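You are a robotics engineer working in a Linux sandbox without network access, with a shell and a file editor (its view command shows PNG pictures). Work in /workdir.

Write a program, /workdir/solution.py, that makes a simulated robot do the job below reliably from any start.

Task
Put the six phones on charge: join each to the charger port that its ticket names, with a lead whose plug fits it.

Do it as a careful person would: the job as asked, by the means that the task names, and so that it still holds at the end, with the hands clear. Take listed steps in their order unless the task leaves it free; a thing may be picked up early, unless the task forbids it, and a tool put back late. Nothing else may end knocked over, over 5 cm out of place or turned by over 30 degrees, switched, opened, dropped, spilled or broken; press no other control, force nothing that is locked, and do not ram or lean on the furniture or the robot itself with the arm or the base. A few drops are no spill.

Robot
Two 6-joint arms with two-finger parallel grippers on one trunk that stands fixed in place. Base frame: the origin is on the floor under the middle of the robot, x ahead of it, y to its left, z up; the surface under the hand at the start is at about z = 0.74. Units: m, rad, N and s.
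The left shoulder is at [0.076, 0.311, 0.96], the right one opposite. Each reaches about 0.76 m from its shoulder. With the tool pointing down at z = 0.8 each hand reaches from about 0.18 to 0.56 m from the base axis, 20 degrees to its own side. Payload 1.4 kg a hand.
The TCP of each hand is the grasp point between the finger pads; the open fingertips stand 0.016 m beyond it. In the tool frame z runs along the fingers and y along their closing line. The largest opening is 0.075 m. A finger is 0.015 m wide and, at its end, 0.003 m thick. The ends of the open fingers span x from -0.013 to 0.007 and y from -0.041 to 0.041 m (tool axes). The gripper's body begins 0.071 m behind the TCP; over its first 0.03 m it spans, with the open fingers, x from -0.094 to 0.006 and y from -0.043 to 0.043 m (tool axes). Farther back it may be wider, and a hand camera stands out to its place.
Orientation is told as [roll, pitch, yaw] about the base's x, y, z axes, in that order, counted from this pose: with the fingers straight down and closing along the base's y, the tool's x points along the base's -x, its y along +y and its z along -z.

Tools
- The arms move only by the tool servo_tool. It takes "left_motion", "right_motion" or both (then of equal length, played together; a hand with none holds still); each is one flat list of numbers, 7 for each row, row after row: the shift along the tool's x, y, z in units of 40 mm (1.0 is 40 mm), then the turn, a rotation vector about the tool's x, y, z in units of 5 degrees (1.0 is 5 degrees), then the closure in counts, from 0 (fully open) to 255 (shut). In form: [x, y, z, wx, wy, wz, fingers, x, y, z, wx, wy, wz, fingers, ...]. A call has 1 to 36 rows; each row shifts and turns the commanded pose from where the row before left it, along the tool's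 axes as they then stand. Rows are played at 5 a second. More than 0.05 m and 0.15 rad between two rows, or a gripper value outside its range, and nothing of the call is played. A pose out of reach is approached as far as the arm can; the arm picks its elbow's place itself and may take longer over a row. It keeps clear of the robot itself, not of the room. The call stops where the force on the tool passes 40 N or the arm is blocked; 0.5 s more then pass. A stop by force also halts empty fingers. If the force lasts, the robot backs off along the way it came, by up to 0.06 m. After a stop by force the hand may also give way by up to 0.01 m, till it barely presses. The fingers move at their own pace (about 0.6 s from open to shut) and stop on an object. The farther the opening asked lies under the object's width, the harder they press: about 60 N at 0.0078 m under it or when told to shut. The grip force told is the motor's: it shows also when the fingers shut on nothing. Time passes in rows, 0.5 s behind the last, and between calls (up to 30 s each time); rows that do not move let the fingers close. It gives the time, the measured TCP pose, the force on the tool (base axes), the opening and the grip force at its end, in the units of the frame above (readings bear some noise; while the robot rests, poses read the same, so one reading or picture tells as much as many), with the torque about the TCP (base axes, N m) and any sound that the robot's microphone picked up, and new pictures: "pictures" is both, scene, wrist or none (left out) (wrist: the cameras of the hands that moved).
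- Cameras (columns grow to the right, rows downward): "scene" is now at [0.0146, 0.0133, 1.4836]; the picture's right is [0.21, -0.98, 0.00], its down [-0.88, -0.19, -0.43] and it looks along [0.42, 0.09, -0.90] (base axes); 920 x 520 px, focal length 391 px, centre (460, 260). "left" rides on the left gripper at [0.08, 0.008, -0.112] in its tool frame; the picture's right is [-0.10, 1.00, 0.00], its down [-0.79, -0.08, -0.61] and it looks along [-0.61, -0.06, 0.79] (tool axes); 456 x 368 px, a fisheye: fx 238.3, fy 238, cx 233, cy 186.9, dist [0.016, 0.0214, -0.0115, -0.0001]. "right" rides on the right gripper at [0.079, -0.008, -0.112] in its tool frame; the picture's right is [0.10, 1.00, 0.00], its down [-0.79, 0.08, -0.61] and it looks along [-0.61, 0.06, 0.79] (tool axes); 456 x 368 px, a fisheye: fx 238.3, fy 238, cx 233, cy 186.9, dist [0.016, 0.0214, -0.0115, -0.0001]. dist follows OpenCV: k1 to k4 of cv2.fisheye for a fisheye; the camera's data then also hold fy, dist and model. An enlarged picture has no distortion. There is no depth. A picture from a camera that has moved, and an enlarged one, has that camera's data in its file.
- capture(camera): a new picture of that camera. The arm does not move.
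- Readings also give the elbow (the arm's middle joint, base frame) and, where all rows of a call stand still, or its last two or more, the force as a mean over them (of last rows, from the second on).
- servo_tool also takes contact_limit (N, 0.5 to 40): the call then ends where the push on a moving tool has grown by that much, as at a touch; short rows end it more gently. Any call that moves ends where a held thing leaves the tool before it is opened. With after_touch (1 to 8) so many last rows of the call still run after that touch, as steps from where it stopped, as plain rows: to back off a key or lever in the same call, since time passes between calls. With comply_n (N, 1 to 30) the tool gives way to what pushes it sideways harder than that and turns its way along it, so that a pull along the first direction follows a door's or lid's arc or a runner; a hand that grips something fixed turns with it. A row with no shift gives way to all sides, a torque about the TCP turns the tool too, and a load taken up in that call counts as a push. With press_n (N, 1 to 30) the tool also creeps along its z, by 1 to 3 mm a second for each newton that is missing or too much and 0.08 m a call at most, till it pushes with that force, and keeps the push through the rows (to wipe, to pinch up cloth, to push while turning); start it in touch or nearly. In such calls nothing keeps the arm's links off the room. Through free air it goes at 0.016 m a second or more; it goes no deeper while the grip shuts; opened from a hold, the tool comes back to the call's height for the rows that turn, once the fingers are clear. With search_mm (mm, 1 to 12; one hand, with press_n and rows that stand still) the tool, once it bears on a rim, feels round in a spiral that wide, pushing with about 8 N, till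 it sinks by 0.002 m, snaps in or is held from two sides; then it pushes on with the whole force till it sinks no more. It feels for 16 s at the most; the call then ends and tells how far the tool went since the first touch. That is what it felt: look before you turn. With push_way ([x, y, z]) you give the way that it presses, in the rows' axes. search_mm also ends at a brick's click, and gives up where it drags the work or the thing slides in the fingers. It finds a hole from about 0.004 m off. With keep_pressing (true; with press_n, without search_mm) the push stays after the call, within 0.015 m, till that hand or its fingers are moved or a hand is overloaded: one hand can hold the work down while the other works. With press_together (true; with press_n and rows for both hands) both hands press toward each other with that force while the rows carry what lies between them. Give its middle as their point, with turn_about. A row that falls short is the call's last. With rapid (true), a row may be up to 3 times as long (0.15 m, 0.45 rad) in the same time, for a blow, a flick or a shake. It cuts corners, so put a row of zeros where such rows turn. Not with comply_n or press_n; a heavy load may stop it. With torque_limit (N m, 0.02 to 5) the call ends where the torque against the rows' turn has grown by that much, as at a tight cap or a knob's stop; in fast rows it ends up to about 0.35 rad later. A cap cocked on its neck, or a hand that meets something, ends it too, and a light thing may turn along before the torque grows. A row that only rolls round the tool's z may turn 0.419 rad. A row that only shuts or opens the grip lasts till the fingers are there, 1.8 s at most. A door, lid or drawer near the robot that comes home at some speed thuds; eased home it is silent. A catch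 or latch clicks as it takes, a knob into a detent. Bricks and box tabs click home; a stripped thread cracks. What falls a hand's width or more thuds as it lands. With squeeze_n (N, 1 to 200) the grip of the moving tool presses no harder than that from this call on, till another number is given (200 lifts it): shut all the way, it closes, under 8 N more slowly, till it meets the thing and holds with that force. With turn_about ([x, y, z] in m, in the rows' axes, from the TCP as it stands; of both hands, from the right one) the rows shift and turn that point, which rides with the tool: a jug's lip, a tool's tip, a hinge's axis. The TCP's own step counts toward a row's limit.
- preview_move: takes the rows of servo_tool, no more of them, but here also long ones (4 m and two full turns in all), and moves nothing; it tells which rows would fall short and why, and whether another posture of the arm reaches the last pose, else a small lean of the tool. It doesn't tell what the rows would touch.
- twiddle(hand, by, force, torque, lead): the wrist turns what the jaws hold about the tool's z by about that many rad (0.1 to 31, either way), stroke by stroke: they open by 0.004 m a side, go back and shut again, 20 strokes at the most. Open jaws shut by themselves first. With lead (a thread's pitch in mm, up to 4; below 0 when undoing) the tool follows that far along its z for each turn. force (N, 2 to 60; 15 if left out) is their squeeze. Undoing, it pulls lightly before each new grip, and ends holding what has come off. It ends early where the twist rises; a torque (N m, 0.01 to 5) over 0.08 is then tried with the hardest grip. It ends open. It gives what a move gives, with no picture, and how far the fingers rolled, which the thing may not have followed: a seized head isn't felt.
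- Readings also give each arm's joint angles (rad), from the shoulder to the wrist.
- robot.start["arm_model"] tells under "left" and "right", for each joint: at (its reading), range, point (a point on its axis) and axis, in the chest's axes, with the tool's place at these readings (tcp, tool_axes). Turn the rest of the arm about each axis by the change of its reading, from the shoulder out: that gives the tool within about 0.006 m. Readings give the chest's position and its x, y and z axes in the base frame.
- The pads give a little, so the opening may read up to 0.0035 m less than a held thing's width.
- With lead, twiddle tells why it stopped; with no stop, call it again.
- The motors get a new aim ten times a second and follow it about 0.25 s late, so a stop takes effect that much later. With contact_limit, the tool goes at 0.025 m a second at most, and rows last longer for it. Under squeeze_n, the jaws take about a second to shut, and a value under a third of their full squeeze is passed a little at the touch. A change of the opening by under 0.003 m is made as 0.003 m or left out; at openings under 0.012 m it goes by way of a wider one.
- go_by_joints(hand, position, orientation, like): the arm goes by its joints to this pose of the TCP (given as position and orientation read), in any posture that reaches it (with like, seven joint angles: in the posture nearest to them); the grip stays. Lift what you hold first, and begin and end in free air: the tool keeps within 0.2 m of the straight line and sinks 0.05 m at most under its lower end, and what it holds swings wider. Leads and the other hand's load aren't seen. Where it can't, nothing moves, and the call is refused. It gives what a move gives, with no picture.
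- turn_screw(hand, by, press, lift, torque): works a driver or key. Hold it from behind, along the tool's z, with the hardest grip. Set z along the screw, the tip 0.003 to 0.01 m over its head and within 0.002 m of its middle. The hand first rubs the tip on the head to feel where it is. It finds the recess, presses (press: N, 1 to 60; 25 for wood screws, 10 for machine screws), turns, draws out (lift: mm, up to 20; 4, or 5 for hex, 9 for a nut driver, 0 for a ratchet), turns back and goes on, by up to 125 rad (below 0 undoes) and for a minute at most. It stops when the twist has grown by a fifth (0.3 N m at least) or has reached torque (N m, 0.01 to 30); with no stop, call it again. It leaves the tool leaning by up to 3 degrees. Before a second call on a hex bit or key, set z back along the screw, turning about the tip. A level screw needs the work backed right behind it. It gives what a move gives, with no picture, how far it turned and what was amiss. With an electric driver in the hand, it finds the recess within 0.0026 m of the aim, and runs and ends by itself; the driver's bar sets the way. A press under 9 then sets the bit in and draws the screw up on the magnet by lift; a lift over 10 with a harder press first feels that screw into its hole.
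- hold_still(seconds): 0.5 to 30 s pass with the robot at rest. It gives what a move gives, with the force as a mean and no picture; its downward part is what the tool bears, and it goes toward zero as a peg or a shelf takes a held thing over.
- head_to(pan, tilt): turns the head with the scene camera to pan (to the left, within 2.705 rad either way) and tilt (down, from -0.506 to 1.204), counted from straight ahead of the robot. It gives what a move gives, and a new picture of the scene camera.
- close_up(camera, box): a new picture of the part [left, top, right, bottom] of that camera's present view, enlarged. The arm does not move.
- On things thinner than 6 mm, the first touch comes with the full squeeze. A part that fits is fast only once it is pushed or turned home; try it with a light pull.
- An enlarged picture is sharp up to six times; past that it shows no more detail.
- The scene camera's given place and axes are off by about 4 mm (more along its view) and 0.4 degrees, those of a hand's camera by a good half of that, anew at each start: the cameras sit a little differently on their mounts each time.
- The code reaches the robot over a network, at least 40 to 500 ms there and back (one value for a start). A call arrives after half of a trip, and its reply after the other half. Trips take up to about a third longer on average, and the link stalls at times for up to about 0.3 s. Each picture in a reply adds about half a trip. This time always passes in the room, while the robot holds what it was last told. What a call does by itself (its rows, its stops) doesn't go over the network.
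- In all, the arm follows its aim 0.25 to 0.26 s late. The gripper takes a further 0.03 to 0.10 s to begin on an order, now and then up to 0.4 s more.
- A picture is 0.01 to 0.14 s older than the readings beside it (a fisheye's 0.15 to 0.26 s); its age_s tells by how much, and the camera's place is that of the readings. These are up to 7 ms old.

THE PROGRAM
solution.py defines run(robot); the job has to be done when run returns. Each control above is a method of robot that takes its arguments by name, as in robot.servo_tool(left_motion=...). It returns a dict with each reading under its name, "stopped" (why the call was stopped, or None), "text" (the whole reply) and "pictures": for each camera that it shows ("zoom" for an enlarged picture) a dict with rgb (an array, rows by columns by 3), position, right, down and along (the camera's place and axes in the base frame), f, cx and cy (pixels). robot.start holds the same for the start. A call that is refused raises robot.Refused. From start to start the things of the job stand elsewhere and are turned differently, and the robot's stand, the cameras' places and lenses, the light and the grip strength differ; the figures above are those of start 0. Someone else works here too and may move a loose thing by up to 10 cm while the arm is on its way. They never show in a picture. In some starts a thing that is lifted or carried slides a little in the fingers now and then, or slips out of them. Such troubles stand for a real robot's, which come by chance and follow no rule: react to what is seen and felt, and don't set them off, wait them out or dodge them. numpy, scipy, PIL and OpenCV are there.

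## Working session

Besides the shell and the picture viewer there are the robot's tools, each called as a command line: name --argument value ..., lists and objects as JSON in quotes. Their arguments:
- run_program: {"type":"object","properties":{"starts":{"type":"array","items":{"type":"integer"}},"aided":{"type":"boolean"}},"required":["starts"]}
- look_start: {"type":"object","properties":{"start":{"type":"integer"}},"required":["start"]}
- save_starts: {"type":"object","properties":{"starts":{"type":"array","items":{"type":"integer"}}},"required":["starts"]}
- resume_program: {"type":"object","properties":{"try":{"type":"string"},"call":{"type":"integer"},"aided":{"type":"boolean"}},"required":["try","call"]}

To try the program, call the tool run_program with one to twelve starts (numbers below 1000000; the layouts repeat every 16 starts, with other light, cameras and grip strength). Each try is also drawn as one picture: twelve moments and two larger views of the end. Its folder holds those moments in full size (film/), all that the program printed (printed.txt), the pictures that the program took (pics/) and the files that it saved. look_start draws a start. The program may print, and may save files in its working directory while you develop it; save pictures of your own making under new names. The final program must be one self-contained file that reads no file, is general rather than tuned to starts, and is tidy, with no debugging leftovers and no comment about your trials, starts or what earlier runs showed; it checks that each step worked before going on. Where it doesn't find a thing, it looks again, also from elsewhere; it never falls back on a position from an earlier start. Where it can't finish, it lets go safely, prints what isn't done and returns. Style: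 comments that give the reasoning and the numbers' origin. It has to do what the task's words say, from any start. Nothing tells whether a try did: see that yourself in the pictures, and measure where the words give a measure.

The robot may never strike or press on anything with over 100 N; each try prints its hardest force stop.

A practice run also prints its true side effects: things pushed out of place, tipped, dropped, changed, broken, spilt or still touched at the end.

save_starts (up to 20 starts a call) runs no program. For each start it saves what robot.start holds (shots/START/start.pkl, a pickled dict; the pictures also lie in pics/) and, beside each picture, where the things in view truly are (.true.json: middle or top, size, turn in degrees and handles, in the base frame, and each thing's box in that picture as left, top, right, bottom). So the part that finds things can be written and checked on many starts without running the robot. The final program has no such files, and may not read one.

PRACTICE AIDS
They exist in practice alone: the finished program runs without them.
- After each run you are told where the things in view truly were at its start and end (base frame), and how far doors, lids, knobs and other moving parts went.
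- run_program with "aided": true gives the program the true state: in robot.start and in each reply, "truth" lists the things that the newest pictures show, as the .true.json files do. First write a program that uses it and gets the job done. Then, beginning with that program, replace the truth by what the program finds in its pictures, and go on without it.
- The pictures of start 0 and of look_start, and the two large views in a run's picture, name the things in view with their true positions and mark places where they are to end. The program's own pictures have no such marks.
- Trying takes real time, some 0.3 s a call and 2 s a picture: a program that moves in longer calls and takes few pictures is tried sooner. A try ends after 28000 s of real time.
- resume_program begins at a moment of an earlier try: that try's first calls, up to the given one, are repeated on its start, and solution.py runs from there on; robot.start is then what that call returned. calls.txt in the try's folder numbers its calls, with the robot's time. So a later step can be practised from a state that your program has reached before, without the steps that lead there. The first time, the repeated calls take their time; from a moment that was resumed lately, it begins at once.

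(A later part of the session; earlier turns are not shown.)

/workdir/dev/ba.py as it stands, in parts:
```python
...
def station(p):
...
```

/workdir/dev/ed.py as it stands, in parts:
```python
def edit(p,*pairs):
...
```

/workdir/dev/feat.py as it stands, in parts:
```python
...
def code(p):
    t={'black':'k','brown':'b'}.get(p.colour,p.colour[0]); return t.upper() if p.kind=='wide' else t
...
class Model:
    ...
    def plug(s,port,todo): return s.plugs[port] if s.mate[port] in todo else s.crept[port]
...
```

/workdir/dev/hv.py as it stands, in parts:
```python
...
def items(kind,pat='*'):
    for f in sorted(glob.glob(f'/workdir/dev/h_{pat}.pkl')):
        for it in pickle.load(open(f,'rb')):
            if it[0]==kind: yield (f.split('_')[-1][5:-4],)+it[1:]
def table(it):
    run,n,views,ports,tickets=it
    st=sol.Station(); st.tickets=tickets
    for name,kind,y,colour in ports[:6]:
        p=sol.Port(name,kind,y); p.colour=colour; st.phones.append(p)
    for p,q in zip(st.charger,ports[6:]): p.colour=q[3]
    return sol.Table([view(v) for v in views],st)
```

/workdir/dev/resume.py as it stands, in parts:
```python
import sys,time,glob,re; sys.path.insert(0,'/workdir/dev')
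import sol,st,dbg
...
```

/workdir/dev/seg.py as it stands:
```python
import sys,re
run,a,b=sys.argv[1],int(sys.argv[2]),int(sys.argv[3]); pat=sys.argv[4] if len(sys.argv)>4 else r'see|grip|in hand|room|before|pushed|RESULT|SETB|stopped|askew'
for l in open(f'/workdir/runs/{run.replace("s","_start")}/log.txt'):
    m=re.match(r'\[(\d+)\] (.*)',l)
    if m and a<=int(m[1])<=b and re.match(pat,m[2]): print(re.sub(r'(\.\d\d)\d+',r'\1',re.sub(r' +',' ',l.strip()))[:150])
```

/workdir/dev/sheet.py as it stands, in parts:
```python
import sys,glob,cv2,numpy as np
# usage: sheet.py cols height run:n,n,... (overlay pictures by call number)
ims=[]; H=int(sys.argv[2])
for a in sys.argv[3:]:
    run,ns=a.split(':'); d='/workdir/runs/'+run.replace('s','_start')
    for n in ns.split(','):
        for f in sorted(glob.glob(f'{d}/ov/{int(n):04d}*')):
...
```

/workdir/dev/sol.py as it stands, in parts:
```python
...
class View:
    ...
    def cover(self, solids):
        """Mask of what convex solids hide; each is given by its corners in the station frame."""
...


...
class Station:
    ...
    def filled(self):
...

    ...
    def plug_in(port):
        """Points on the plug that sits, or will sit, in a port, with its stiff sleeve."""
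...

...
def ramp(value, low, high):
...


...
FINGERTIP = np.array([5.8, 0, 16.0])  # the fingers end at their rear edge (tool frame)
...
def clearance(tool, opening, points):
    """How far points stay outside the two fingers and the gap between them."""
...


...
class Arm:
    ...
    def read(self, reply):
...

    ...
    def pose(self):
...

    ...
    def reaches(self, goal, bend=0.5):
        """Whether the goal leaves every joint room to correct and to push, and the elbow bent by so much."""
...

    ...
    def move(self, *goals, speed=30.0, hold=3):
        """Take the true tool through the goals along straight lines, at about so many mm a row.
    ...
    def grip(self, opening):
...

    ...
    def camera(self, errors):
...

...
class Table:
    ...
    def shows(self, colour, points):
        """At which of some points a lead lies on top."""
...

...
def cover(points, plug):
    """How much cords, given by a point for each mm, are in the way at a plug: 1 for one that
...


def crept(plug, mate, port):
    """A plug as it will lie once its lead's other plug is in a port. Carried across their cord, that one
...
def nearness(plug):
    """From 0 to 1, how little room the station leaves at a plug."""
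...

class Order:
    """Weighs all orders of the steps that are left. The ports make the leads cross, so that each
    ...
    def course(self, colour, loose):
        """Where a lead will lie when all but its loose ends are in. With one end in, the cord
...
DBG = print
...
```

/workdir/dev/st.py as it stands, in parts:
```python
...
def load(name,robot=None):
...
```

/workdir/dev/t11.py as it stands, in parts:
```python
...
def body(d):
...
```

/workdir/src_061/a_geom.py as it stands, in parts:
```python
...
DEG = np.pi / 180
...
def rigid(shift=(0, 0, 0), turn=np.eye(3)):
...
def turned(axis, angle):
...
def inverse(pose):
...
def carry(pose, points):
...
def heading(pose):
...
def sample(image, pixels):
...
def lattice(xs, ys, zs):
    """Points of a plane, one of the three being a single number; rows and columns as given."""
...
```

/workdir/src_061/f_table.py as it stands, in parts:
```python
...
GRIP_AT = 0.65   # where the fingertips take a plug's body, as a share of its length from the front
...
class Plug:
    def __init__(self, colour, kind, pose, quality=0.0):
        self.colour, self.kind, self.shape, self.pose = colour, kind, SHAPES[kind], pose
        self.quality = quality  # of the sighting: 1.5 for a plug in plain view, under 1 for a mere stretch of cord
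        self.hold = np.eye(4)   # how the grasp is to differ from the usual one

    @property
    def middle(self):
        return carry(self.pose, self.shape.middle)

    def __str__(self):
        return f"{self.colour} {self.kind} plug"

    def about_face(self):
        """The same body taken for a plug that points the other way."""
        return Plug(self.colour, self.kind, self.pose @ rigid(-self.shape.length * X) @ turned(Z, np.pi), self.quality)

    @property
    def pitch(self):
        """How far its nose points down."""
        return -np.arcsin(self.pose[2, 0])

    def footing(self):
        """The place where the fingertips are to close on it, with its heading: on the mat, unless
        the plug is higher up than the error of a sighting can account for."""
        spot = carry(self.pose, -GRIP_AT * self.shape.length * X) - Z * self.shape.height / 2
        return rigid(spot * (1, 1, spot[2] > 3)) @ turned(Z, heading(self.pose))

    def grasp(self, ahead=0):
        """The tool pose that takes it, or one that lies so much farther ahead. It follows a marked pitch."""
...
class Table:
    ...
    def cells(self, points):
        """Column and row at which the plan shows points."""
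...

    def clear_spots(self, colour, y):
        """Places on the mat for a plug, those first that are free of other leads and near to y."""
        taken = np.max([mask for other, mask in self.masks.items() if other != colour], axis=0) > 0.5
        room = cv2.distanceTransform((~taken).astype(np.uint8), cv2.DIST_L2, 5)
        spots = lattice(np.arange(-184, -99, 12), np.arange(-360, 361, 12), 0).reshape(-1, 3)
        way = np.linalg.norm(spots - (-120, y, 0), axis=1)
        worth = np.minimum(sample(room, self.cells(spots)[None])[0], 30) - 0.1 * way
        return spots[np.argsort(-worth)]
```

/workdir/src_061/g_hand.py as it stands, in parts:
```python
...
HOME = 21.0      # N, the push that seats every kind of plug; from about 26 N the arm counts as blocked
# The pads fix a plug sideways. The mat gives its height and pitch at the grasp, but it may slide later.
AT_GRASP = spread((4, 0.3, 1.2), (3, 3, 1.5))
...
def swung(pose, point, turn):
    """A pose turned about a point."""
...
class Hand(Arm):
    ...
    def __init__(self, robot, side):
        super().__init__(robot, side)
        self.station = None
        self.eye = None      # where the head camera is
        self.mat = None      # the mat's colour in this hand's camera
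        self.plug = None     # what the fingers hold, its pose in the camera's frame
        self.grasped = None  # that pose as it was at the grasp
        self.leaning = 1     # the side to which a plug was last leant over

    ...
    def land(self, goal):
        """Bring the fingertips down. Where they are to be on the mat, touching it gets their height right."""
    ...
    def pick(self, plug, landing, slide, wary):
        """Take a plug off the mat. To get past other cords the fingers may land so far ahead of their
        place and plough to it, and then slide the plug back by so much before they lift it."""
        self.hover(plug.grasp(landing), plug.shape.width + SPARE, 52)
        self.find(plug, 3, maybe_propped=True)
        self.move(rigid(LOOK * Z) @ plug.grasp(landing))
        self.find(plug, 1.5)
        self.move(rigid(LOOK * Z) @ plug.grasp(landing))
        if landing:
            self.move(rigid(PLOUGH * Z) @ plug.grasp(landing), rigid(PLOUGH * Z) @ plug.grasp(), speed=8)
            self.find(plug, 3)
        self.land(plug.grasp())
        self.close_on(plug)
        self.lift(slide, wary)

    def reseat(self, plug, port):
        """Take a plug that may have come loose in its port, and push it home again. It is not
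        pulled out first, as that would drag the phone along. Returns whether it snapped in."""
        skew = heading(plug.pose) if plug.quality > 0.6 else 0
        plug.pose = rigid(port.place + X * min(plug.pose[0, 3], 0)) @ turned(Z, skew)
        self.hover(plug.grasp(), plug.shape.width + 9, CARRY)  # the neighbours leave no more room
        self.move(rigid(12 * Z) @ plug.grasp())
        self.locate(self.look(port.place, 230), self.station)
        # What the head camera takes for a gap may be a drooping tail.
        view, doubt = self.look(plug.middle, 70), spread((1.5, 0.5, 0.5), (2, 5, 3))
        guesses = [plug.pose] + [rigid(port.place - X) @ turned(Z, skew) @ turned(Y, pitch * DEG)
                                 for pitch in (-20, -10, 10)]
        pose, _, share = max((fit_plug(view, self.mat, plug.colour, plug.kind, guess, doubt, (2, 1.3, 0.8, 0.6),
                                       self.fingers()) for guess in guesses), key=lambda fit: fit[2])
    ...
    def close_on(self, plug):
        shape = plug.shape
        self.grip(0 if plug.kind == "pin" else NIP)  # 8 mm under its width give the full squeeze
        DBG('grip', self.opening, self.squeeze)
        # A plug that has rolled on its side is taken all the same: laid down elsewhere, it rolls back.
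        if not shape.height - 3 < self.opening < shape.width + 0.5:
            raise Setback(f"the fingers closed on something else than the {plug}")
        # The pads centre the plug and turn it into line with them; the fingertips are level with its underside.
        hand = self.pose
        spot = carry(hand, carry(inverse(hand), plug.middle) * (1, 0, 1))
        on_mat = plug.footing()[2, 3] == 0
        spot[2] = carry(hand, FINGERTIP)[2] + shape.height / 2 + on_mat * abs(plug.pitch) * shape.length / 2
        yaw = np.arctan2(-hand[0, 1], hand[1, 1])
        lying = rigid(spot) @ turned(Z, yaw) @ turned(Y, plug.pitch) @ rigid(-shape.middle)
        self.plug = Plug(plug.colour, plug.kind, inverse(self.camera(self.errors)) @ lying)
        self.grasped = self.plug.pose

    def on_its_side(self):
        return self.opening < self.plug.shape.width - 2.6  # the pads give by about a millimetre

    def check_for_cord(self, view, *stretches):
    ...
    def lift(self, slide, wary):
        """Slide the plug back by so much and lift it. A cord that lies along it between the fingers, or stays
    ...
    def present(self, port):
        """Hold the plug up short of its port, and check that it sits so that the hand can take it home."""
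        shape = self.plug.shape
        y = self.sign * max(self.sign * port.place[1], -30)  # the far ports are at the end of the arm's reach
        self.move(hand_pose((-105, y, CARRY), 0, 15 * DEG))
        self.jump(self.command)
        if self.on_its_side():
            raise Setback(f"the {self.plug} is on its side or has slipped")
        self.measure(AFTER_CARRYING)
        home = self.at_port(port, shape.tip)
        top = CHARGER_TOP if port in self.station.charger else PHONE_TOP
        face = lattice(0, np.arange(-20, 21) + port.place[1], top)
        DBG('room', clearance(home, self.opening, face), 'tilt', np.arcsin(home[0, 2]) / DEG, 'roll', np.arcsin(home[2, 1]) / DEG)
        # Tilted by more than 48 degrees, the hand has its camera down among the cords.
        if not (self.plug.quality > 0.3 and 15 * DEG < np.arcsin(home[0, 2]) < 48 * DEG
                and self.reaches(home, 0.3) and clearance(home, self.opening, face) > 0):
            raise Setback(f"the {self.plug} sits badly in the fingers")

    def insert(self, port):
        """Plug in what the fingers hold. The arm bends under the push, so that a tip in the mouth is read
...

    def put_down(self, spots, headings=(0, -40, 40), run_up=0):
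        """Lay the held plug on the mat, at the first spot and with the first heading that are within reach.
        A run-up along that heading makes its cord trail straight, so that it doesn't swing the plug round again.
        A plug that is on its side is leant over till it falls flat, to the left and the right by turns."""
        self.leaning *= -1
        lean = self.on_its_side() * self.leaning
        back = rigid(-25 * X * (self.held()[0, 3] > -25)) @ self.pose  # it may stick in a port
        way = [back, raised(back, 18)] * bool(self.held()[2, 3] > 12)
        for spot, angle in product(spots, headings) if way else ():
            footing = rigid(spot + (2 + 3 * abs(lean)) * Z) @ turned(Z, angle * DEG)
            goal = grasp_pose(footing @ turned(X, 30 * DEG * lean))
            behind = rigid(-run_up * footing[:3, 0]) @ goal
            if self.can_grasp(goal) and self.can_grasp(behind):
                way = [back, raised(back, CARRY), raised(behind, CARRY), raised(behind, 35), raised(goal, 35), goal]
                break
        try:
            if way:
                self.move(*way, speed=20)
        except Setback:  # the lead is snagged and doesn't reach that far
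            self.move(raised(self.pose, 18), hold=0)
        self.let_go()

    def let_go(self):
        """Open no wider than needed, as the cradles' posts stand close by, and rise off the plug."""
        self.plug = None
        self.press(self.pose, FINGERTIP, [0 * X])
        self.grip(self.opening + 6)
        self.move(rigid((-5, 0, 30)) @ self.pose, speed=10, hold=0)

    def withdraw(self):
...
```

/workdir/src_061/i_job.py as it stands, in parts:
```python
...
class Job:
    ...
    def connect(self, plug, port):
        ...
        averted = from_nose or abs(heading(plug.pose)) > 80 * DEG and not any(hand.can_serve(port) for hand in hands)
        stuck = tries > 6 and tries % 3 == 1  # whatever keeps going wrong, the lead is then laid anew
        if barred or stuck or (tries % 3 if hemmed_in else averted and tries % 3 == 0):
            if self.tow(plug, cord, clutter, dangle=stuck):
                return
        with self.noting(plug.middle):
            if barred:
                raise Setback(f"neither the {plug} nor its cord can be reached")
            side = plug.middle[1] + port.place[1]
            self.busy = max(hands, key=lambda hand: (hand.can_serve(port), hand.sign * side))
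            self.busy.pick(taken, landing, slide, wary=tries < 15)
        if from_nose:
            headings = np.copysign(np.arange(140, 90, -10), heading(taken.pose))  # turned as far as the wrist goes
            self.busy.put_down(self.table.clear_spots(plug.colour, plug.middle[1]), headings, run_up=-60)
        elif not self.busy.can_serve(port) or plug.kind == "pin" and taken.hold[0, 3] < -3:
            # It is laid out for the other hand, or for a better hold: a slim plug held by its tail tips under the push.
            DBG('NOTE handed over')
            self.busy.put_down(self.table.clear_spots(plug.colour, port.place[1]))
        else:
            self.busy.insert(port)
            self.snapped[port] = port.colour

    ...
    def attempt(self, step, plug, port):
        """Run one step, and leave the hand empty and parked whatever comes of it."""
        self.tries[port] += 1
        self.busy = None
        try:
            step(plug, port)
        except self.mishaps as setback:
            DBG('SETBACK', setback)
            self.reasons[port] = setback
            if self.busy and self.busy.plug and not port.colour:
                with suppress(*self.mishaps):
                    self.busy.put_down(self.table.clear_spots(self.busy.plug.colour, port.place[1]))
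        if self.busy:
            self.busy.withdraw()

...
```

```bash
cd /workdir; cat > /tmp/e1.py <<'E'
import sys; sys.path.insert(0,'/workdir/dev')
from ed import edit
edit('f_table.py',
('''    def footing(self):
''','''    @property
    def roll(self):
        """How far it is rolled about its length. A pin plug is round to the touch, so that its roll doesn't count."""
        return np.arctan2(self.pose[2, 1], self.pose[2, 2]) * (self.kind != "pin")

    def footing(self):
'''),
('''    def clear_spots(self, colour, y):
        """Places on the mat for a plug, those first that are free of other leads and near to y."""
''','''    def clear_places(self, colour, origin, goal):
        """Places on the mat for a plug, those first that are free of other leads and half way to its goal, where
        its cord is slack. Each heads the way that the cord trails: drawn across the plug's tail it keeps the bend."""
'''),
('''        way = np.linalg.norm(spots - (-120, y, 0), axis=1)
        worth = np.minimum(sample(room, self.cells(spots)[None])[0], 30) - 0.1 * way
        return spots[np.argsort(-worth)]
''','''        way = np.linalg.norm(spots - (-120, (origin[1] + goal[1]) / 2, 0), axis=1)
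        worth = np.minimum(sample(room, self.cells(spots)[None])[0], 30) - way ** 2 / 1000
        return [rigid(spot) @ turned(Z, np.clip((spot[1] - origin[1]) / 4, -35, 35) * DEG)
                for spot in spots[np.argsort(-worth)]]
'''))
edit('g_hand.py',
('''# The pads fix a plug sideways.''','''ROLLED = 18 * DEG  # a plug that is rolled by more is not turned flat by the pads, but jammed corner to corner
# The pads fix a plug sideways.'''),
('''        self.leaning = 1 ''','''        self.origin = None   # and where on the mat it was
        self.leaning = 1 '''),
('''        self.land(plug.grasp())
        self.close_on(plug)
        self.lift(slide, wary)
''','''        self.land(plug.grasp())
        if abs(plug.roll) > ROLLED:
            self.heel_over(plug)
        self.close_on(plug)
        self.lift(slide, wary)

    def heel_over(self, plug):
        """Follow the roll of a plug that its cord holds up on one edge, as far as the lower
        finger clears the mat while the tips reach 2 mm past the plug's axis."""
        axis = carry(plug.pose, -GRIP_AT * plug.shape.length * X)
        level = rigid(Z * (axis[2] - 2 - plug.footing()[2, 3])) @ plug.grasp()
        goal = swung(level, axis, turned(plug.pose[:3, 0], np.clip(plug.roll, -28 * DEG, 28 * DEG)))
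        DBG('NOTE heel', round(plug.roll / DEG), axis[2].round(1), self.reaches(goal))
        if self.reaches(goal):
            self.grip(plug.shape.width + 4)
            self.move(goal, speed=5)
'''),
('''        # The pads centre the plug and turn it into line with them; the fingertips are level with its underside.
        hand = self.pose
        spot = carry(hand, carry(inverse(hand), plug.middle) * (1, 0, 1))
        on_mat = plug.footing()[2, 3] == 0
        spot[2] = carry(hand, FINGERTIP)[2] + shape.height / 2 + on_mat * abs(plug.pitch) * shape.length / 2
        yaw = np.arctan2(-hand[0, 1], hand[1, 1])
        lying = rigid(spot) @ turned(Z, yaw) @ turned(Y, plug.pitch) @ rigid(-shape.middle)
        self.plug = Plug(plug.colour, plug.kind, inverse(self.camera(self.errors)) @ lying)
        self.grasped = self.plug.pose

    def on_its_side(self):
        return self.opening < self.plug.shape.width - 2.6  # the pads give by about a millimetre
''','''        # The pads centre the plug and turn it into line with them.
        hand, roll = self.pose, plug.roll * (abs(plug.roll) > ROLLED)
        spot = carry(hand, carry(inverse(hand), plug.middle) * (1, 0, 1))
        if not roll:  # the fingertips are level with its underside
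            on_mat = plug.footing()[2, 3] == 0
            spot[2] = carry(hand, FINGERTIP)[2] + shape.height / 2 + on_mat * abs(plug.pitch) * shape.length / 2
        yaw = np.arctan2(-hand[0, 1], hand[1, 1])
        lying = rigid(spot) @ turned(Z, yaw) @ turned(Y, plug.pitch) @ turned(X, roll) @ rigid(-shape.middle)
        self.plug = Plug(plug.colour, plug.kind, inverse(self.camera(self.errors)) @ lying)
        self.grasped, self.origin = self.plug.pose, spot

    def on_its_side(self):
        """Whether the pads, which give by about a millimetre, hold the plug by its flats, or have lost its body."""
        return self.opening < min(self.plug.shape.width - 2.6, self.plug.shape.height + 1)
'''),
('''        face = lattice(0, np.arange(-20, 21) + port.place[1], top)
''','''        face = lattice(0, np.arange(-40, 41) + port.place[1], top)
        face = np.vstack([face] + [self.station.plug_in(other) for other in self.station.filled()])
'''),
('''        if not (self.plug.quality > 0.3 and 15 * DEG < np.arcsin(home[0, 2]) < 48 * DEG
                and self.reaches(home, 0.3) and clearance(home, self.opening, face) > 0):
''','''        if not (self.plug.quality > 0.3 and 15 < tilt < 48 and abs(roll) < 58
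                and self.reaches(home, 0.3) and clearance(home, self.opening, face) > 0):
'''),
('''        # Tilted by more than 48 degrees, the hand has its camera down among the cords.
''','''        # Tilted or rolled by more than this, the hand has its camera or its body down among the cords.
        tilt, roll = np.arcsin([home[0, 2], home[2, 1]]) / DEG
'''),
("""'roll', np.arcsin(home[2, 1]) / DEG)""","""'roll', np.arcsin(home[2, 1]) / DEG, self.reaches(home, 0.3))"""),
('''    def put_down(self, spots, headings=(0, -40, 40), run_up=0):
        """Lay the held plug on the mat, at the first spot and with the first heading that are within reach.
        A run-up along that heading makes its cord trail straight, so that it doesn't swing the plug round again.
''','''    def put_down(self, places, turns=(0, -30, 30), run_up=0):
        """Lay the held plug on the mat, at the first place and with the first turn that are within reach.
        A run-up along its heading makes its cord trail straight, so that it doesn't swing the plug round again.
'''),
('''        for spot, angle in product(spots, headings) if way else ():
            footing = rigid(spot + (2 + 3 * abs(lean)) * Z) @ turned(Z, angle * DEG)
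''','''        for place, angle in product(places, turns) if way else ():
            footing = place @ rigid((2 + 3 * abs(lean)) * Z) @ turned(Z, angle * DEG)
'''),
('''and rise off the plug."""
''','''and rise along the pads."""
'''),
('''        self.move(rigid((-5, 0, 30)) @ self.pose, speed=10, hold=0)
''','''        up = np.cross(np.cross(self.pose[:3, 1], Z), self.pose[:3, 1])
        self.move(rigid(30 * up / np.linalg.norm(up) - 5 * X) @ self.pose, speed=10, hold=0)
'''))
edit('i_job.py',
('''            side = plug.middle[1] + port.place[1]
''','''            side = (plug.middle[1] + port.place[1]) * (-1) ** max(tries - 4, 0)  # later on the hands take turns
'''),
('''            headings = np.copysign(np.arange(140, 90, -10), heading(taken.pose))  # turned as far as the wrist goes
            self.busy.put_down(self.table.clear_spots(plug.colour, plug.middle[1]), headings, run_up=-60)
''','''            turns = np.copysign(np.arange(140, 90, -10), heading(taken.pose))  # as far as the wrist goes
            self.busy.put_down(self.table.clear_places(plug.colour, plug.middle, plug.middle), turns, run_up=-60)
'''),
('''self.table.clear_spots(plug.colour, port.place[1]))''','''self.table.clear_places(plug.colour, plug.middle, port.place))'''),
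('''self.table.clear_spots(self.busy.plug.colour, port.place[1]))''','''self.table.clear_places(self.busy.plug.colour, self.busy.origin, port.place))'''))
E
python3 /tmp/e1.py; python3 dev/build.py; sed -n '/^def lattice/,/^$/p' src/a_geom.py; echo "061s326_511 061s326_620 061s326_706 061s326_1025" > dev/resume.txt; cp dev/resume.py solution.py; grep -nE "^ *(511|620|706|1025) " runs/061_start326/calls.txt | cut -c1-100; python3 dev/seg.py 061s326 1025 1100 'see|grip|MOVE'
```

```text
def lattice(xs, ys, zs):
    """Points of a plane, one of the three being a single number; rows and columns as given."""
    return np.stack(np.meshgrid(xs, ys, zs, indexing="ij"), -1).squeeze()

511:511 886.8 s go_by_joints
620:620 1070.6 s go_by_joints
706:706 1227.6 s go_by_joints
1025:1025 1739.2 s go_by_joints
[1029] MOVE pink wide plug [-211. -38.] -98 charger port 6 ['l'] q1.44 land 0 slide 0 room 7
[1033] see pink wide plug share 0.88 [ 1.31 -1.74 4.07 86.35 1.98 -0.66] first 0.08
[1035] see pink wide plug share 1.00 [ 0.07 -0.27 0.28 0.11 -0.02 -0.44] first 1.00
[1038] grip 8.3 36.3
[1072] MOVE pink wide plug [-113. -128.] -31 charger port 6 ['l', 'r'] q1.07 land 0 slide 8 room 4
[1076] see pink wide plug share 0.85 [-6.08 2.5 1.53 57.78 -0.22 -5.17] first 0.02
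[1078] see pink wide plug share 1.00 [-0.69 -0.15 -1.06 0.34 -0.29 1.55] first 1.00
[1082] grip 8.3 32.0
```

resume_program --try "061_start326" --call 620

```text
start 326: the program ran to its end; ended at 1149 s after 44 calls; force stops 0; side effects: none; picture: runs/062_start326/film.png
truly, at the start (base frame, m): white lead middle [0.354, -0.001, 0.743]; white wide plug middle [0.491, -0.037, 0.744], turned -112.0 degrees; white small plug middle [0.478, -0.077, 0.744], turned -113.0 degrees; black lead middle [0.359, 0.327, 0.742]; black wide plug middle [0.495, 0.371, 0.744], turned -80.0 degrees; black pin plug middle [0.507, 0.33, 0.744], turned -80.0 degrees; yellow lead middle [0.278, -0.307, 0.742]; yellow wide plug middle [0.396, -0.226, 0.744], turned -64.0 degrees; yellow small plug middle [0.415, -0.263, 0.744], turned -64.0 degrees; teal lead middle [0.362, 0.175, 0.742]; teal wide plug middle [0.488, 0.185, 0.744], turned -66.0 degrees; teal small plug middle [0.506, 0.147, 0.744], turned -67.0 degrees; pink lead middle [0.332, 0.044, 0.743]; pink wide plug middle [0.45, 0.126, 0.744], turned -66.0 degrees; pink small plug middle [0.468, 0.088, 0.744], turned -64.0 degrees; brown lead middle [0.324, -0.142, 0.742]
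truly, at the end (base frame, m): white lead middle [0.434, -0.011, 0.753]; white wide plug middle [0.531, 0.105, 0.772], turned -90.0 degrees; white small plug middle [0.532, -0.146, 0.772], turned -90.0 degrees; black lead middle [0.43, 0.138, 0.753]; black wide plug middle [0.531, 0.003, 0.772], turned -90.0 degrees; black pin plug middle [0.535, 0.272, 0.772], turned -90.0 degrees; yellow lead middle [0.399, -0.133, 0.75]; yellow wide plug middle [0.531, -0.031, 0.772], turned -90.0 degrees; yellow small plug middle [0.531, -0.234, 0.772], turned -90.0 degrees; teal lead middle [0.471, 0.205, 0.763]; teal wide plug middle [0.531, 0.071, 0.772], turned -90.0 degrees; teal small plug middle [0.531, 0.359, 0.772], turned -88.0 degrees; pink lead middle [0.443, 0.048, 0.758]; pink wide plug middle [0.53, -0.065, 0.772], turned -88.0 degrees; pink small plug middle [0.531, 0.185, 0.772], turned -89.0 degrees; brown lead middle [0.43, -0.142, 0.753]
061s326_620 1070.6 1070.6
```

```bash
cd /workdir; python3 dev/seg.py 062s326 0 100 'see|grip|MOVE|NOTE|in hand|room|RESULT|SETB|pushed'; ls runs/062_start326/ov | tr '\n' ' '
```

```text
[4] MOVE pink wide plug [-119. -134.] -42 charger port 6 ['l', 'r'] q1.32 land 0 slide 0 room 7
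[8] see pink wide plug share 0.88 [-1.01 -0.39 0.93 38.88 -0.03 0.02] first 0.59
[10] see pink wide plug share 1.00 [-0.6 0.15 -0.2 0.06 0.15 0.05] first 1.00
[13] NOTE heel 40 5.5 True
[16] grip 14.8 55.9
[17] in hand share 0.87 [-0.09 -0.79 2.12 -2.41 -3.56 -3.02] first 0.74
[19] in hand share 0.84 [ 0.11 -0.23 -0.11 0.08 0.19 -0.65] first 0.84
[23] in hand share 0.94 [-0.03 -0.24 -0.03 0.24 0.13 -0.59] first 0.94
[23] room 8.25 tilt 28.08 roll -9.99 True
[33] pushed 21.0 0 [ 6.45 -1.29 0.95]
[34] pushed 22.0 3 [10.76 -1.21 0.31]
[34] RESULT pink wide plug rock 3 [10.76 -1.21 0.31] True
0004a_plan.jpg 0007a_loc.jpg 0008a_seen.jpg 0010a_seen.jpg 0017a_held.jpg 0019a_held.jpg 0023a_held.jpg 0025a_loc.jpg 0027a_loc.jpg 0044a_plan.jpg 
```

resume_program --try "061_start326" --call 706

```text
start 326: the program ran to its end; ended at 1346 s after 70 calls; force stops 0; side effects: none; picture: runs/063_start326/film.png
truly, at the start (base frame, m): white lead middle [0.354, -0.001, 0.743]; white wide plug middle [0.491, -0.037, 0.744], turned -112.0 degrees; white small plug middle [0.478, -0.077, 0.744], turned -113.0 degrees; black lead middle [0.359, 0.327, 0.742]; black wide plug middle [0.495, 0.371, 0.744], turned -80.0 degrees; black pin plug middle [0.507, 0.33, 0.744], turned -80.0 degrees; yellow lead middle [0.278, -0.307, 0.742]; yellow wide plug middle [0.396, -0.226, 0.744], turned -64.0 degrees; yellow small plug middle [0.415, -0.263, 0.744], turned -64.0 degrees; teal lead middle [0.362, 0.175, 0.742]; teal wide plug middle [0.488, 0.185, 0.744], turned -66.0 degrees; teal small plug middle [0.506, 0.147, 0.744], turned -67.0 degrees; pink lead middle [0.332, 0.044, 0.743]; pink wide plug middle [0.45, 0.126, 0.744], turned -66.0 degrees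; pink small plug middle [0.468, 0.088, 0.744], turned -64.0 degrees; brown lead middle [0.324, -0.142, 0.742]
truly, at the end (base frame, m): white lead middle [0.436, -0.011, 0.753]; white wide plug middle [0.531, 0.105, 0.772], turned -90.0 degrees; white small plug middle [0.532, -0.146, 0.772], turned -90.0 degrees; black lead middle [0.43, 0.138, 0.753]; black wide plug middle [0.531, 0.003, 0.772], turned -90.0 degrees; black pin plug middle [0.535, 0.272, 0.772], turned -90.0 degrees; yellow lead middle [0.4, -0.13, 0.75]; yellow wide plug middle [0.53, -0.031, 0.772], turned -90.0 degrees; yellow small plug middle [0.531, -0.234, 0.772], turned -90.0 degrees; teal lead middle [0.47, 0.205, 0.763]; teal wide plug middle [0.531, 0.071, 0.772], turned -90.0 degrees; teal small plug middle [0.531, 0.359, 0.772], turned -88.0 degrees; pink lead middle [0.442, 0.049, 0.757]; pink wide plug middle [0.53, -0.065, 0.773], turned -90.0 degrees; pink small plug middle [0.531, 0.185, 0.772], turned -89.0 degrees; brown lead middle [0.43, -0.141, 0.753]
061s326_706 1227.9 1227.6
```

```bash
cd /workdir; python3 dev/seg.py 063s326 0 100 'see|grip|MOVE|NOTE|in hand|room|RESULT|SETB|pushed'
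```

```text
[4] MOVE pink wide plug [-111. -119.] -16 charger port 6 ['l', 'r'] q1.29 land 0 slide 20 room 2
[8] see pink wide plug share 0.88 [-1.33 -0.41 0.67 37.93 -0.58 0.12] first 0.61
[10] see pink wide plug share 1.00 [-0.35 0.31 -0.2 0.24 0.08 -0.01] first 1.00
[13] NOTE heel 37 5.4 True
[16] grip 14.20 56.4
[17] in hand share 0.69 [ 1.22 -0.28 2.76 5.39 -4.5 -1.77] first 0.66
[22] SETBACK the arm was stopped
[29] MOVE pink wide plug [-113. -101.] -21 charger port 6 ['l', 'r'] q1.27 land -9 slide 24 room 0
[33] see pink wide plug share 0.80 [-1.27 -0.41 0.47 41.67 0.06 -0.18] first 0.54
[35] see pink wide plug share 0.91 [ 0.09 0.14 0.31 0.29 -0.15 0.11] first 0.91
[38] see pink wide plug share 0.88 [-0.17 1.43 -0.92 0.19 0.04 -0.09] first 0.88
[40] NOTE heel 43 5.8 True
[43] grip 14.4 56.4
[44] in hand share 0.71 [-3.78 -0.9 1.04 -3.48 -1.07 -3.46] first 0.68
[46] in hand share 0.69 [ 0.16 0.14 0.31 -0.16 -1.39 0.71] first 0.68
[50] in hand share 0.97 [ 0.55 0.09 -0.05 0.69 -1.03 0.84] first 0.97
[50] room 6.74 tilt 28.86 roll -12.31 True
[60] pushed 21.0 0 [10.97 0.44 2.59]
[60] RESULT pink wide plug rock 0 [10.97 0.44 2.59] True
```

resume_program --try "061_start326" --call 1025

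```text
start 326: the program ran to its end; ended at 1812 s after 41 calls; force stops 0; side effects: none; picture: runs/064_start326/film.png
truly, at the start (base frame, m): white lead middle [0.354, -0.001, 0.743]; white wide plug middle [0.491, -0.037, 0.744], turned -112.0 degrees; white small plug middle [0.478, -0.077, 0.744], turned -113.0 degrees; black lead middle [0.359, 0.327, 0.742]; black wide plug middle [0.495, 0.371, 0.744], turned -80.0 degrees; black pin plug middle [0.507, 0.33, 0.744], turned -80.0 degrees; yellow lead middle [0.278, -0.307, 0.742]; yellow wide plug middle [0.396, -0.226, 0.744], turned -64.0 degrees; yellow small plug middle [0.415, -0.263, 0.744], turned -64.0 degrees; teal lead middle [0.362, 0.175, 0.742]; teal wide plug middle [0.488, 0.185, 0.744], turned -66.0 degrees; teal small plug middle [0.506, 0.147, 0.744], turned -67.0 degrees; pink lead middle [0.332, 0.044, 0.743]; pink wide plug middle [0.45, 0.126, 0.744], turned -66.0 degrees; pink small plug middle [0.468, 0.088, 0.744], turned -64.0 degrees; brown lead middle [0.324, -0.142, 0.742]
truly, at the end (base frame, m): white lead middle [0.436, -0.012, 0.753]; white wide plug middle [0.531, 0.105, 0.772], turned -90.0 degrees; white small plug middle [0.532, -0.146, 0.772], turned -90.0 degrees; black lead middle [0.43, 0.138, 0.753]; black wide plug middle [0.531, 0.003, 0.772], turned -90.0 degrees; black pin plug middle [0.535, 0.272, 0.772], turned -90.0 degrees; yellow lead middle [0.4, -0.133, 0.75]; yellow wide plug middle [0.53, -0.031, 0.772], turned -90.0 degrees; yellow small plug middle [0.531, -0.234, 0.772], turned -90.0 degrees; teal lead middle [0.47, 0.204, 0.763]; teal wide plug middle [0.531, 0.071, 0.772], turned -90.0 degrees; teal small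 plug middle [0.531, 0.359, 0.772], turned -88.0 degrees; pink lead middle [0.442, 0.048, 0.757]; pink wide plug middle [0.531, -0.065, 0.772], turned -90.0 degrees; pink small plug middle [0.531, 0.185, 0.772], turned -89.0 degrees; brown lead middle [0.43, -0.142, 0.753]
061s326_1025 1741.8 1739.2
```

```bash
cd /workdir; python3 dev/seg.py 064s326 0 100 'see|grip|MOVE|NOTE|in hand|room|RESULT|SETB|pushed'; python3 dev/seg.py 063s326 15 26 '.'; sed -n '17,26p' runs/063_start326/calls.txt | cut -c1-150; tail -50 runs/063_start326/calls.txt | head -8 | cut -c1-150; python3 dev/sheet.py 4 330 063s326:10,17,44,50 064s326:10,17,23
```

```text
[4] MOVE pink wide plug [-206. -50.] -101 charger port 6 ['l'] q1.49 land 0 slide 0 room 7
[8] see pink wide plug share 0.88 [ 1.53 0.37 2.33 43.72 -0.58 0.22] first 0.24
[10] see pink wide plug share 1.00 [ 0.09 -0.43 0.72 0.27 -0.05 -0.09] first 1.00
[13] NOTE heel 44 7.0 True
[16] grip 14.8 56.0
[17] in hand share 0.75 [ 3.01 0.17 1.29 -1.6 -3.41 -0.19] first 0.75
[22] in hand share 0.85 [-1.3 -0.08 0.65 0.56 -0.02 -0.38] first 0.85
[22] room 5.99 tilt 26.95 roll -14.94 True
[31] pushed 21.0 0 [11.11 0.73 1.56]
[31] RESULT pink wide plug rock 0 [11.11 0.73 1.56] True
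[16] grip 14.20 56.4
[17] in hand share 0.69 [ 1.22 -0.28 2.76 5.39 -4.5 -1.77] first 0.66
[17] strange [0. 2.]
[18] stopped: stopped in row 10 (right hand): the held thing left the tool; the commanded pose is now the measured one
[22] SETBACK the arm was stopped
17 27.6 s close_up
18 31.7 s servo_tool
19 32.1 s close_up
20 35.5 s servo_tool
21 35.9 s close_up
22 40.5 s servo_tool
23 40.9 s close_up
24 41.4 s close_up
25 42.8 s servo_tool
26 44.3 s servo_tool
727 1263.0 s servo_tool
728 1265.3 s servo_tool
729 1266.6 s servo_tool
730 1268.1 s servo_tool
731 1269.8 s go_by_joints
732 1270.2 s close_up
733 1270.7 s close_up
734 1271.2 s close_up
```

View /workdir/v/a.png

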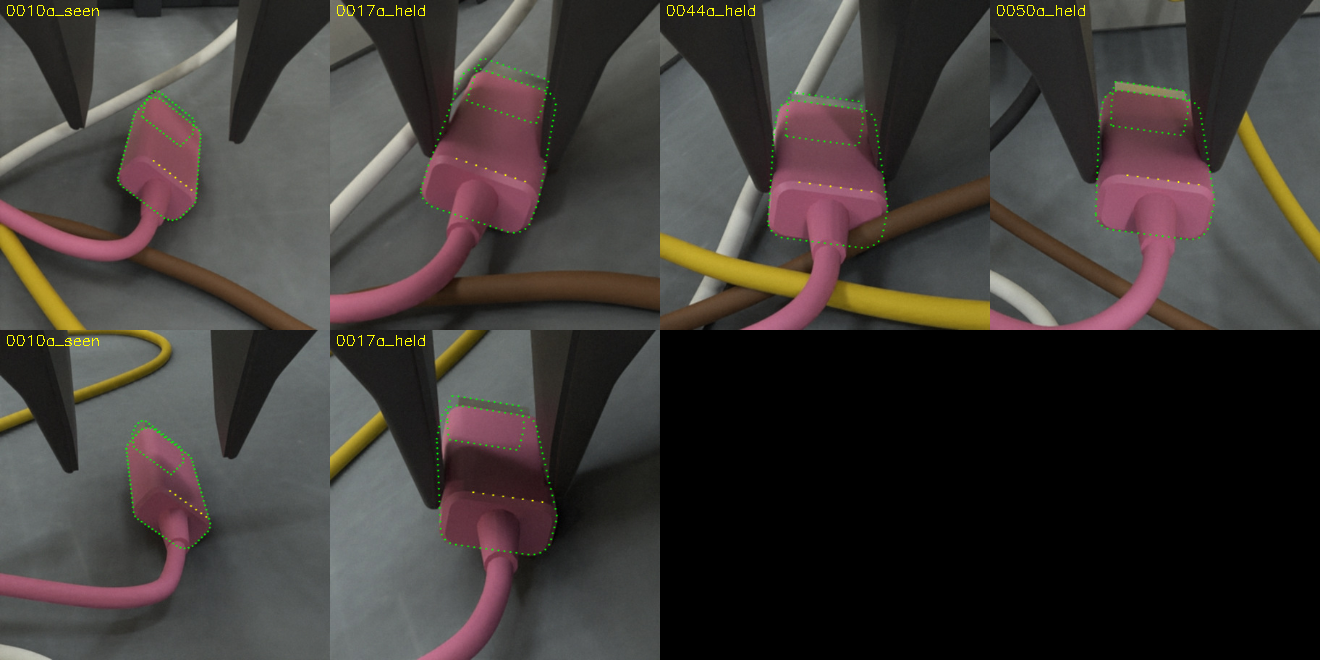

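```bash
cd /workdir; sed -n '/def lying_on/,/^$/p' src_053/f_table.py; cat > dev/irl.py <<'E'
"""Feature tables for all subsets, per layout."""
import sys,pickle; sys.path.insert(0,'/workdir/dev')
from sol import *
import st
from feat import code
NAMES='cov cov2 covnear c0 cown drag draglate dragnear olddrag wound woundlate half halfnear secondnear nearlate carrylate widefirst turned above halfwound'.split()
def table(job):
    plugs=job.plugs; o=Order(job.table,job.leads,job.looped,plugs); ports=list(plugs); t=job.table
    @cache
    def eff(colour,loose,port,plug):
        pts,(line,swept)=o.course(colour,loose),o.sweeps[port]; now=pts is t.cords[colour]; r=np.zeros(10)
        if colour==plug.colour:
            if not now: r[2]=cover(pts,plug); r[3]=nearness(plug)
            return r
        r[1 if now else 0]=cover(pts,plug)
        top=t.shows(colour,line); carried=swept/60*top/2.5
        for other in (plugs[e] for e in loose):
            d=min(carried@ramp(np.linalg.norm(line-other.middle,axis=1),280,60),2.5); r[4]+=d; r[5]+=d*nearness(other)
            r[6]+=ramp(top[:75].sum()/2,0,3)*(.5+nearness(other))
        apart=cdist(line[:,:2],pts[:,:2]).min(1,initial=np.inf)
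        r[7]=min(swept/60@np.exp(-(apart/12)**2)/11,2.5)*(len(loose)<2)
        if len(loose)==1: r[8]=1; r[9]=sum(nearness(plugs[e]) for e in loose)
        return r
    F=np.zeros((4096,12,len(NAMES)),np.float32)
    for m in range(1,4096):
        todo=frozenset(p for k,p in enumerate(ports) if m>>k&1); late=1-len(todo)/12
        for k,port in enumerate(ports):
            if not m>>k&1: continue
            first=o.mates[port] in todo; plug=plugs[port] if first else o.crept[port]; n=nearness(plug)
            E=np.array([eff(c,todo&set(e),port,plug) for c,e in job.leads.items()]); cp,c0,cown,sn,drag,dn,od,wound,half,hn=E.sum(0); cov=cp+c0+cown
            F[m,k]=[cov,cov*cov,cov*(1+cov)/2*n,c0,cown,drag,drag*late,dn,od,wound,wound*late,half,hn,sn,n*late,abs(plug.middle[1]-port.place[1])/200*late,first and plug.kind=='wide',ramp(abs(heading(plug.pose))/DEG,40,90),bool(o.above[port]-todo),E[:,7]@E[:,8]]
    return ''.join(code(plugs[p]) for p in ports),F
if __name__=='__main__':
    pickle.dump([table(st.load('first%d'%k)) for k in range(16)],open('/workdir/dev/irl.pkl','wb'))
E
time python3 dev/irl.py; cat > dev/known.py <<'E'
import glob,re,collections,numpy as np
def known(lo=35):
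    K=collections.defaultdict(list)
    for f in sorted(glob.glob('/workdir/runs/*/log.txt')):
        r,s=re.search(r'(\d+)_start(\d+)',f).groups()
        if int(r)<lo: continue
        seq=''; T=open(f).read()
        for l in T.split('\n'):
            m=re.search(r'MOVE (\w+) (\w+)',l)
            if m and 'reseat' not in l:
                t={'black':'k','brown':'b'}.get(m[1],m[1][0]); seq+=t.upper() if m[2]=='wide' else t
        if len(set(seq))==12:
            bad=len(seq)-12+T.count('SETBACK')+2*len(re.findall('heard.*pop',T))
            K[int(s)%16,''.join(dict.fromkeys(seq))].append(min(bad,14))
    K[6,'pkKtTWPBbYyw'].append(14); K[7,'WwYytPTpKkBb'].append(14)
    return K
if __name__=='__main__':
    K=known()
    for k in range(16): print(k,'  '.join('%s:%s'%(o,','.join(map(str,v))) for (l,o),v in sorted(K.items(),key=lambda x:np.mean(x[1])) if l==k))
E
python3 dev/known.py
```

```text
    def lying_on(self, plug):
        """For each other lead, at how many places 2 mm apart it covers a plug's cord."""
        line = [carry(place, [(0, 0, 2), (2, 0, 2)]) for place in self.cord_behind(plug)] + [[plug.middle] * 2]
        return Counter({colour: np.sum(sample(mask, self.cells(np.array(line))) > 0.7)
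                        for colour, mask in self.masks.items() if colour != plug.colour})

0 pWBYywbPTKkt:0,0  WBYywbPpKTtk:1
1 wWPptkTKYbyB:0  wWYbyBPptkTK:1,1,1,0,1  wWPptTBYybKk:5  tTPpWwYybBKk:9
2 wPpWKtTkbBYy:0,0
3 TkwtPpWKBYyb:0  TktpWBwbPKYy:0  WwkKtTPpyYBb:1  TktwpPBWKYyb:1  pWBbwPktTKYy:2  WBwpYybTkKtP:2,3  WBwYypPbTktK:3  WBwpYybPTktK:5  WBwYypPbTkKt:7  WBwYybPTktpK:14,2
4 PtpKTkWBwYby:2,2,2  tTPpWBwYbyKk:3  PtTpKkWBwYby:14
5 tpWBwPTYybKk:1,1,1,1  WBwYybPtpTKk:4,2,7,9,5  TtkKPpwWYybB:14
6 ktTpWBwPKYby:0  pWBbwTkKtPYy:1,4,1  WBwpPTkKtYby:2  pkKtTWBwPYyb:6  TpWBwPYybkKt:14  pWBwYybTktKP:14  pkKtTWPBbYyw:14
7 WTktwPpKBbyY:0  WwBYybkTPtpK:0  WTwkPtpKYybB:1  WwyBbYTktPpK:1  WwbBYyTktPpK:1  WBwybYTPpKkt:2  kWwtPpKTYyBb:4  WwYytPpkKTBb:4  WTktwPpKYybB:7  wWYyTkPtpKbB:8  WwYybBktPTpK:10  WTktwPpKYyBb:12,14  WwkKtTYybBPp:14  wTkPtWpyYbKB:14  kTtYybwWBPKp:14  wtPWpTYKkbyB:14  WwYytPTpKkBb:14
8 PpwWbBkKtTYy:0  pWBwPYybTktK:0,0,0
9 pWBwPyYbtKkT:0,0,0  pWybBwYPtKkT:1  pWybBwPYtKkT:3  ybwpWBPYKktT:12  YyBbPpwWTtKk:14
10 wPpWKtTkYybB:0,0  wpPWKtkTYybB:0  pPYybBWwKktT:1  wpPWKkYybBtT:7
11 WBwbYyPpTKkt:0,0  BwWbPpTKktYy:0,0,0  BbwWKktTYyPp:1
12 PtpTWwkKbBYy:3,5,4,4,4,4  PtpTWwybYBkK:4  PtpkTKWwbBYy:5  PpTtwWBbYykK:6
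13 tTPpyYbBwWKk:0  tPpTybWBwYKk:0  PtpTWBybwYKk:0  PtpTWybBwYKk:2,2,4
14 wPpWybYBTtKk:0,0,0  wWpPtTYybBkK:3  tPTpwWByYbKk:4  tPpTwWybYBKk:5  PpTtwWybYBKk:14
15 PWpwBbKkYytT:0  WwPpKkTtbByY:1  wpWPBYbyKTtk:2  wpWPBYbyKtkT:3  wpPWBYbyTKkt:3,0,14,13  wWPTkKtpBYby:9
real	0m11.761s
user	0m11.632s
sys	0m0.280s
```

```bash
cd /workdir; cat > dev/irlfit.py <<'E'
import sys,pickle; sys.path.insert(0,'/workdir/dev')
import numpy as np
from scipy.optimize import minimize
from scipy.special import logsumexp,expit
from known import known
NAMES='cov cov2 covnear c0 cown drag draglate dragnear olddrag wound woundlate half halfnear secondnear nearlate carrylate widefirst turned above halfwound'.split()
T=pickle.load(open('/workdir/dev/irl.pkl','rb')); K=known()
M=np.arange(4096); IN=(M[:,None]>>np.arange(12)&1)>0; NEXT=M[:,None]&~(1<<np.arange(12)); LEV=[M[IN.sum(1)==n] for n in range(13)]
def feats(k,order):
    codes,F=T[k]; m=4095; s=0
    for c in order: j=codes.index(c); s=s+F[m,j]; m&=~(1<<j)
    return s
def part(F,w):
    C=np.where(IN,F@w,np.inf); L=np.zeros(4096); P=np.zeros((4096,12))
    for ms in LEV[1:]:
        a=-C[ms]+L[NEXT[ms]]; L[ms]=logsumexp(a,axis=1); P[ms]=np.exp(a-L[ms,None])
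    V=np.zeros(4096); V[4095]=1
    for ms in LEV[:0:-1]: np.add.at(V,NEXT[ms],V[ms,None]*P[ms])
    return L[4095],(V[:,None]*P).ravel()@F.reshape(-1,F.shape[2])
def best(k,w):
    codes,F=T[k]; C=np.where(IN,F@w,np.inf); L=np.zeros(4096)
    for ms in LEV[1:]: L[ms]=(C[ms]+L[NEXT[ms]]).min(1)
    m=4095; s=''
    while m: j=np.argmin(1.01*C[m]+L[NEXT[m]]); s+=codes[j]; m=NEXT[m,j]
    return s,L[4095]
D=[[(o,np.mean(v),len(v),feats(k,o)) for (l,o),v in K.items() if l==k] for k in range(16)]
def loss(w,use,lam,alpha,layouts):
    W=np.zeros(len(NAMES)); W[use]=w; tot=0; g=np.zeros(len(NAMES))
    for k in layouts:
        lz,ef=part(T[k][1],W.astype(np.float32)); bad=np.array([d[1] for d in D[k]]); n=np.array([d[2] for d in D[k]]); f=np.array([d[3] for d in D[k]]); c=f@W
        q=np.exp(-(bad-bad.min())/1.5)*np.sqrt(n); q/=q.sum()
        tot+=alpha*(q@c+lz); g+=alpha*(q@f-ef)
        for i in range(len(c)):
            for j in range(len(c)):
                d=bad[j]-bad[i]
                if d>1.5:
                    u=min(d,10)/10/np.sqrt(len(c)); z=c[i]-c[j]+d/3; tot+=u*np.logaddexp(0,z); g+=u*expit(z)*(f[i]-f[j])
    return tot+lam*np.abs(w).sum(),g[use]+lam*np.sign(w+1e-12)
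def fit(names,lam=.1,alpha=.2,layouts=range(16)):
    use=[NAMES.index(n) for n in names]
    r=minimize(loss,np.full(len(use),.3),args=(use,lam,alpha,layouts),jac=True,method='L-BFGS-B',bounds=[(-3 if n=='widefirst' else 5 if n=='above' else 0,10) for n in names],options=dict(maxiter=60))
    W=np.zeros(len(NAMES)); W[use]=r.x; return W,r.fun
def report(W):
    print({n:round(float(x),2) for n,x in zip(NAMES,W) if abs(x)>.005})
    for k in range(16):
        s,l=best(k,W); print('%2d %s'%(k,s),' '.join('%.0f:%.1f'%(d[1],d[3]@W-l) for d in sorted(D[k],key=lambda d:d[3]@W)))
if __name__=='__main__':
    for alpha in (.1,.5):
        W,f=fit(NAMES,alpha=alpha); print(alpha,f); report(W)
E
time python3 dev/irlfit.py
```

```text
0.1 93.55959513082473
{'cov': 0.15, 'cov2': 0.59, 'drag': 2.18, 'wound': 0.58, 'woundlate': 0.28, 'half': 0.29, 'halfnear': 0.28, 'secondnear': 2.57, 'nearlate': 1.05, 'carrylate': 1.25, 'widefirst': 0.02, 'above': 5.0}
 0 WBYwbyPpKtTk 1:1.9 0:3.4
 1 WwPpBYybtTKk 5:0.2 0:5.8 1:6.1 9:6.3
 2 WwbBpPTtkKYy 0:4.0
 3 pWBwbPktTKYy 2:1.3 0:2.2 1:3.0 0:3.0 8:6.3 5:12.0 3:12.2 1:12.2 7:13.4 2:18.0
 4 TtpPKkWBwbYy 2:1.2 3:1.7 14:1.9
 5 wWtpPTKkBYby 5:2.0 1:3.3 14:10.4
 6 TtPpkKWBwbYy 0:3.2 2:7.5 6:8.1 14:10.1 14:10.6 2:10.8 14:12.2
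 7 WwTPptKkBYyb 0:4.0 2:5.0 1:7.3 1:7.6 8:9.6 1:10.9 14:13.4 10:14.4 0:14.5 14:15.6 14:16.1 4:16.3 4:16.9 7:16.9 13:17.0 14:17.9 14:19.9
 8 bwBpWPYyTktK 0:0.9 0:5.3
 9 pPKtTkybwWBY 0:10.1 1:10.6 3:10.8 12:11.8 14:14.7
10 wpPWYybBKtTk 0:0.8 7:1.0 0:1.8 1:8.7
11 BwWbPpYytTkK 0:2.3 0:2.5 1:15.0
12 pPwWtTkKByYb 4:1.3 5:2.0 6:2.5 4:2.5
13 tTpPWBybwYKk 0:1.4 3:2.0 0:2.3 0:2.6
14 pPtTKkwWbByY 4:3.9 14:4.3 0:4.7 5:4.9 3:7.4
15 wPWpKtkTbBYy 0:1.4 3:2.0 1:2.4 2:3.4 8:3.8 9:4.6
0.5 168.0229086772084
{'cov': 1.27, 'cov2': 0.33, 'drag': 1.97, 'dragnear': 1.06, 'wound': 0.39, 'woundlate': 0.58, 'half': 0.45, 'halfnear': 0.27, 'secondnear': 1.76, 'nearlate': 1.27, 'carrylate': 0.89, 'widefirst': -0.08, 'above': 5.95}
 0 WBYwbyPpKtTk 1:2.4 0:4.9
 1 WwPpBYybtTKk 5:0.4 0:5.2 1:5.4 9:8.3
 2 WwbBpPTktKYy 0:3.0
 3 wPpBWbktTKYy 2:2.4 0:2.7 1:2.7 0:3.0 8:4.5 5:11.6 3:11.8 7:12.9 1:13.1 2:18.5
 4 TtPpKkWBwbYy 2:0.6 3:2.0 14:2.1
 5 WwtpPTKkBYby 5:0.6 1:2.6 14:12.0
 6 BbpWwtPkTKYy 0:3.2 6:6.2 2:7.0 14:10.0 14:10.1 2:10.8 14:10.9
 7 WwTPptBYybKk 0:3.6 2:5.1 1:7.1 1:8.4 8:9.1 1:10.4 14:12.4 10:12.8 0:15.7 13:16.1 7:16.1 4:16.2 14:16.2 14:16.8 14:16.9 4:17.3 14:20.2
 8 bwBpWPYyTktK 0:0.5 0:7.2
 9 ybwBYpWPKtTk 0:8.3 1:10.0 3:10.2 12:11.5 14:13.7
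10 wPpWYybBKTtk 0:1.2 7:2.2 0:2.7 1:10.3
11 WBwbYyPpTtkK 0:1.7 0:2.8 1:17.5
12 PtpTwWkKBbYy 4:0.1 5:0.4 6:1.8 4:2.0
13 TtPWpBybwYKk 0:1.7 0:2.3 3:2.5 0:2.7
14 PWpwbBYyTtKk 4:4.8 14:4.9 0:5.0 5:5.7 3:7.3
15 PWpwKtTkBbYy 3:1.9 0:1.9 2:3.0 8:3.5 1:3.8 9:5.2
real	0m15.409s
user	0m30.163s
sys	0m0.052s
```

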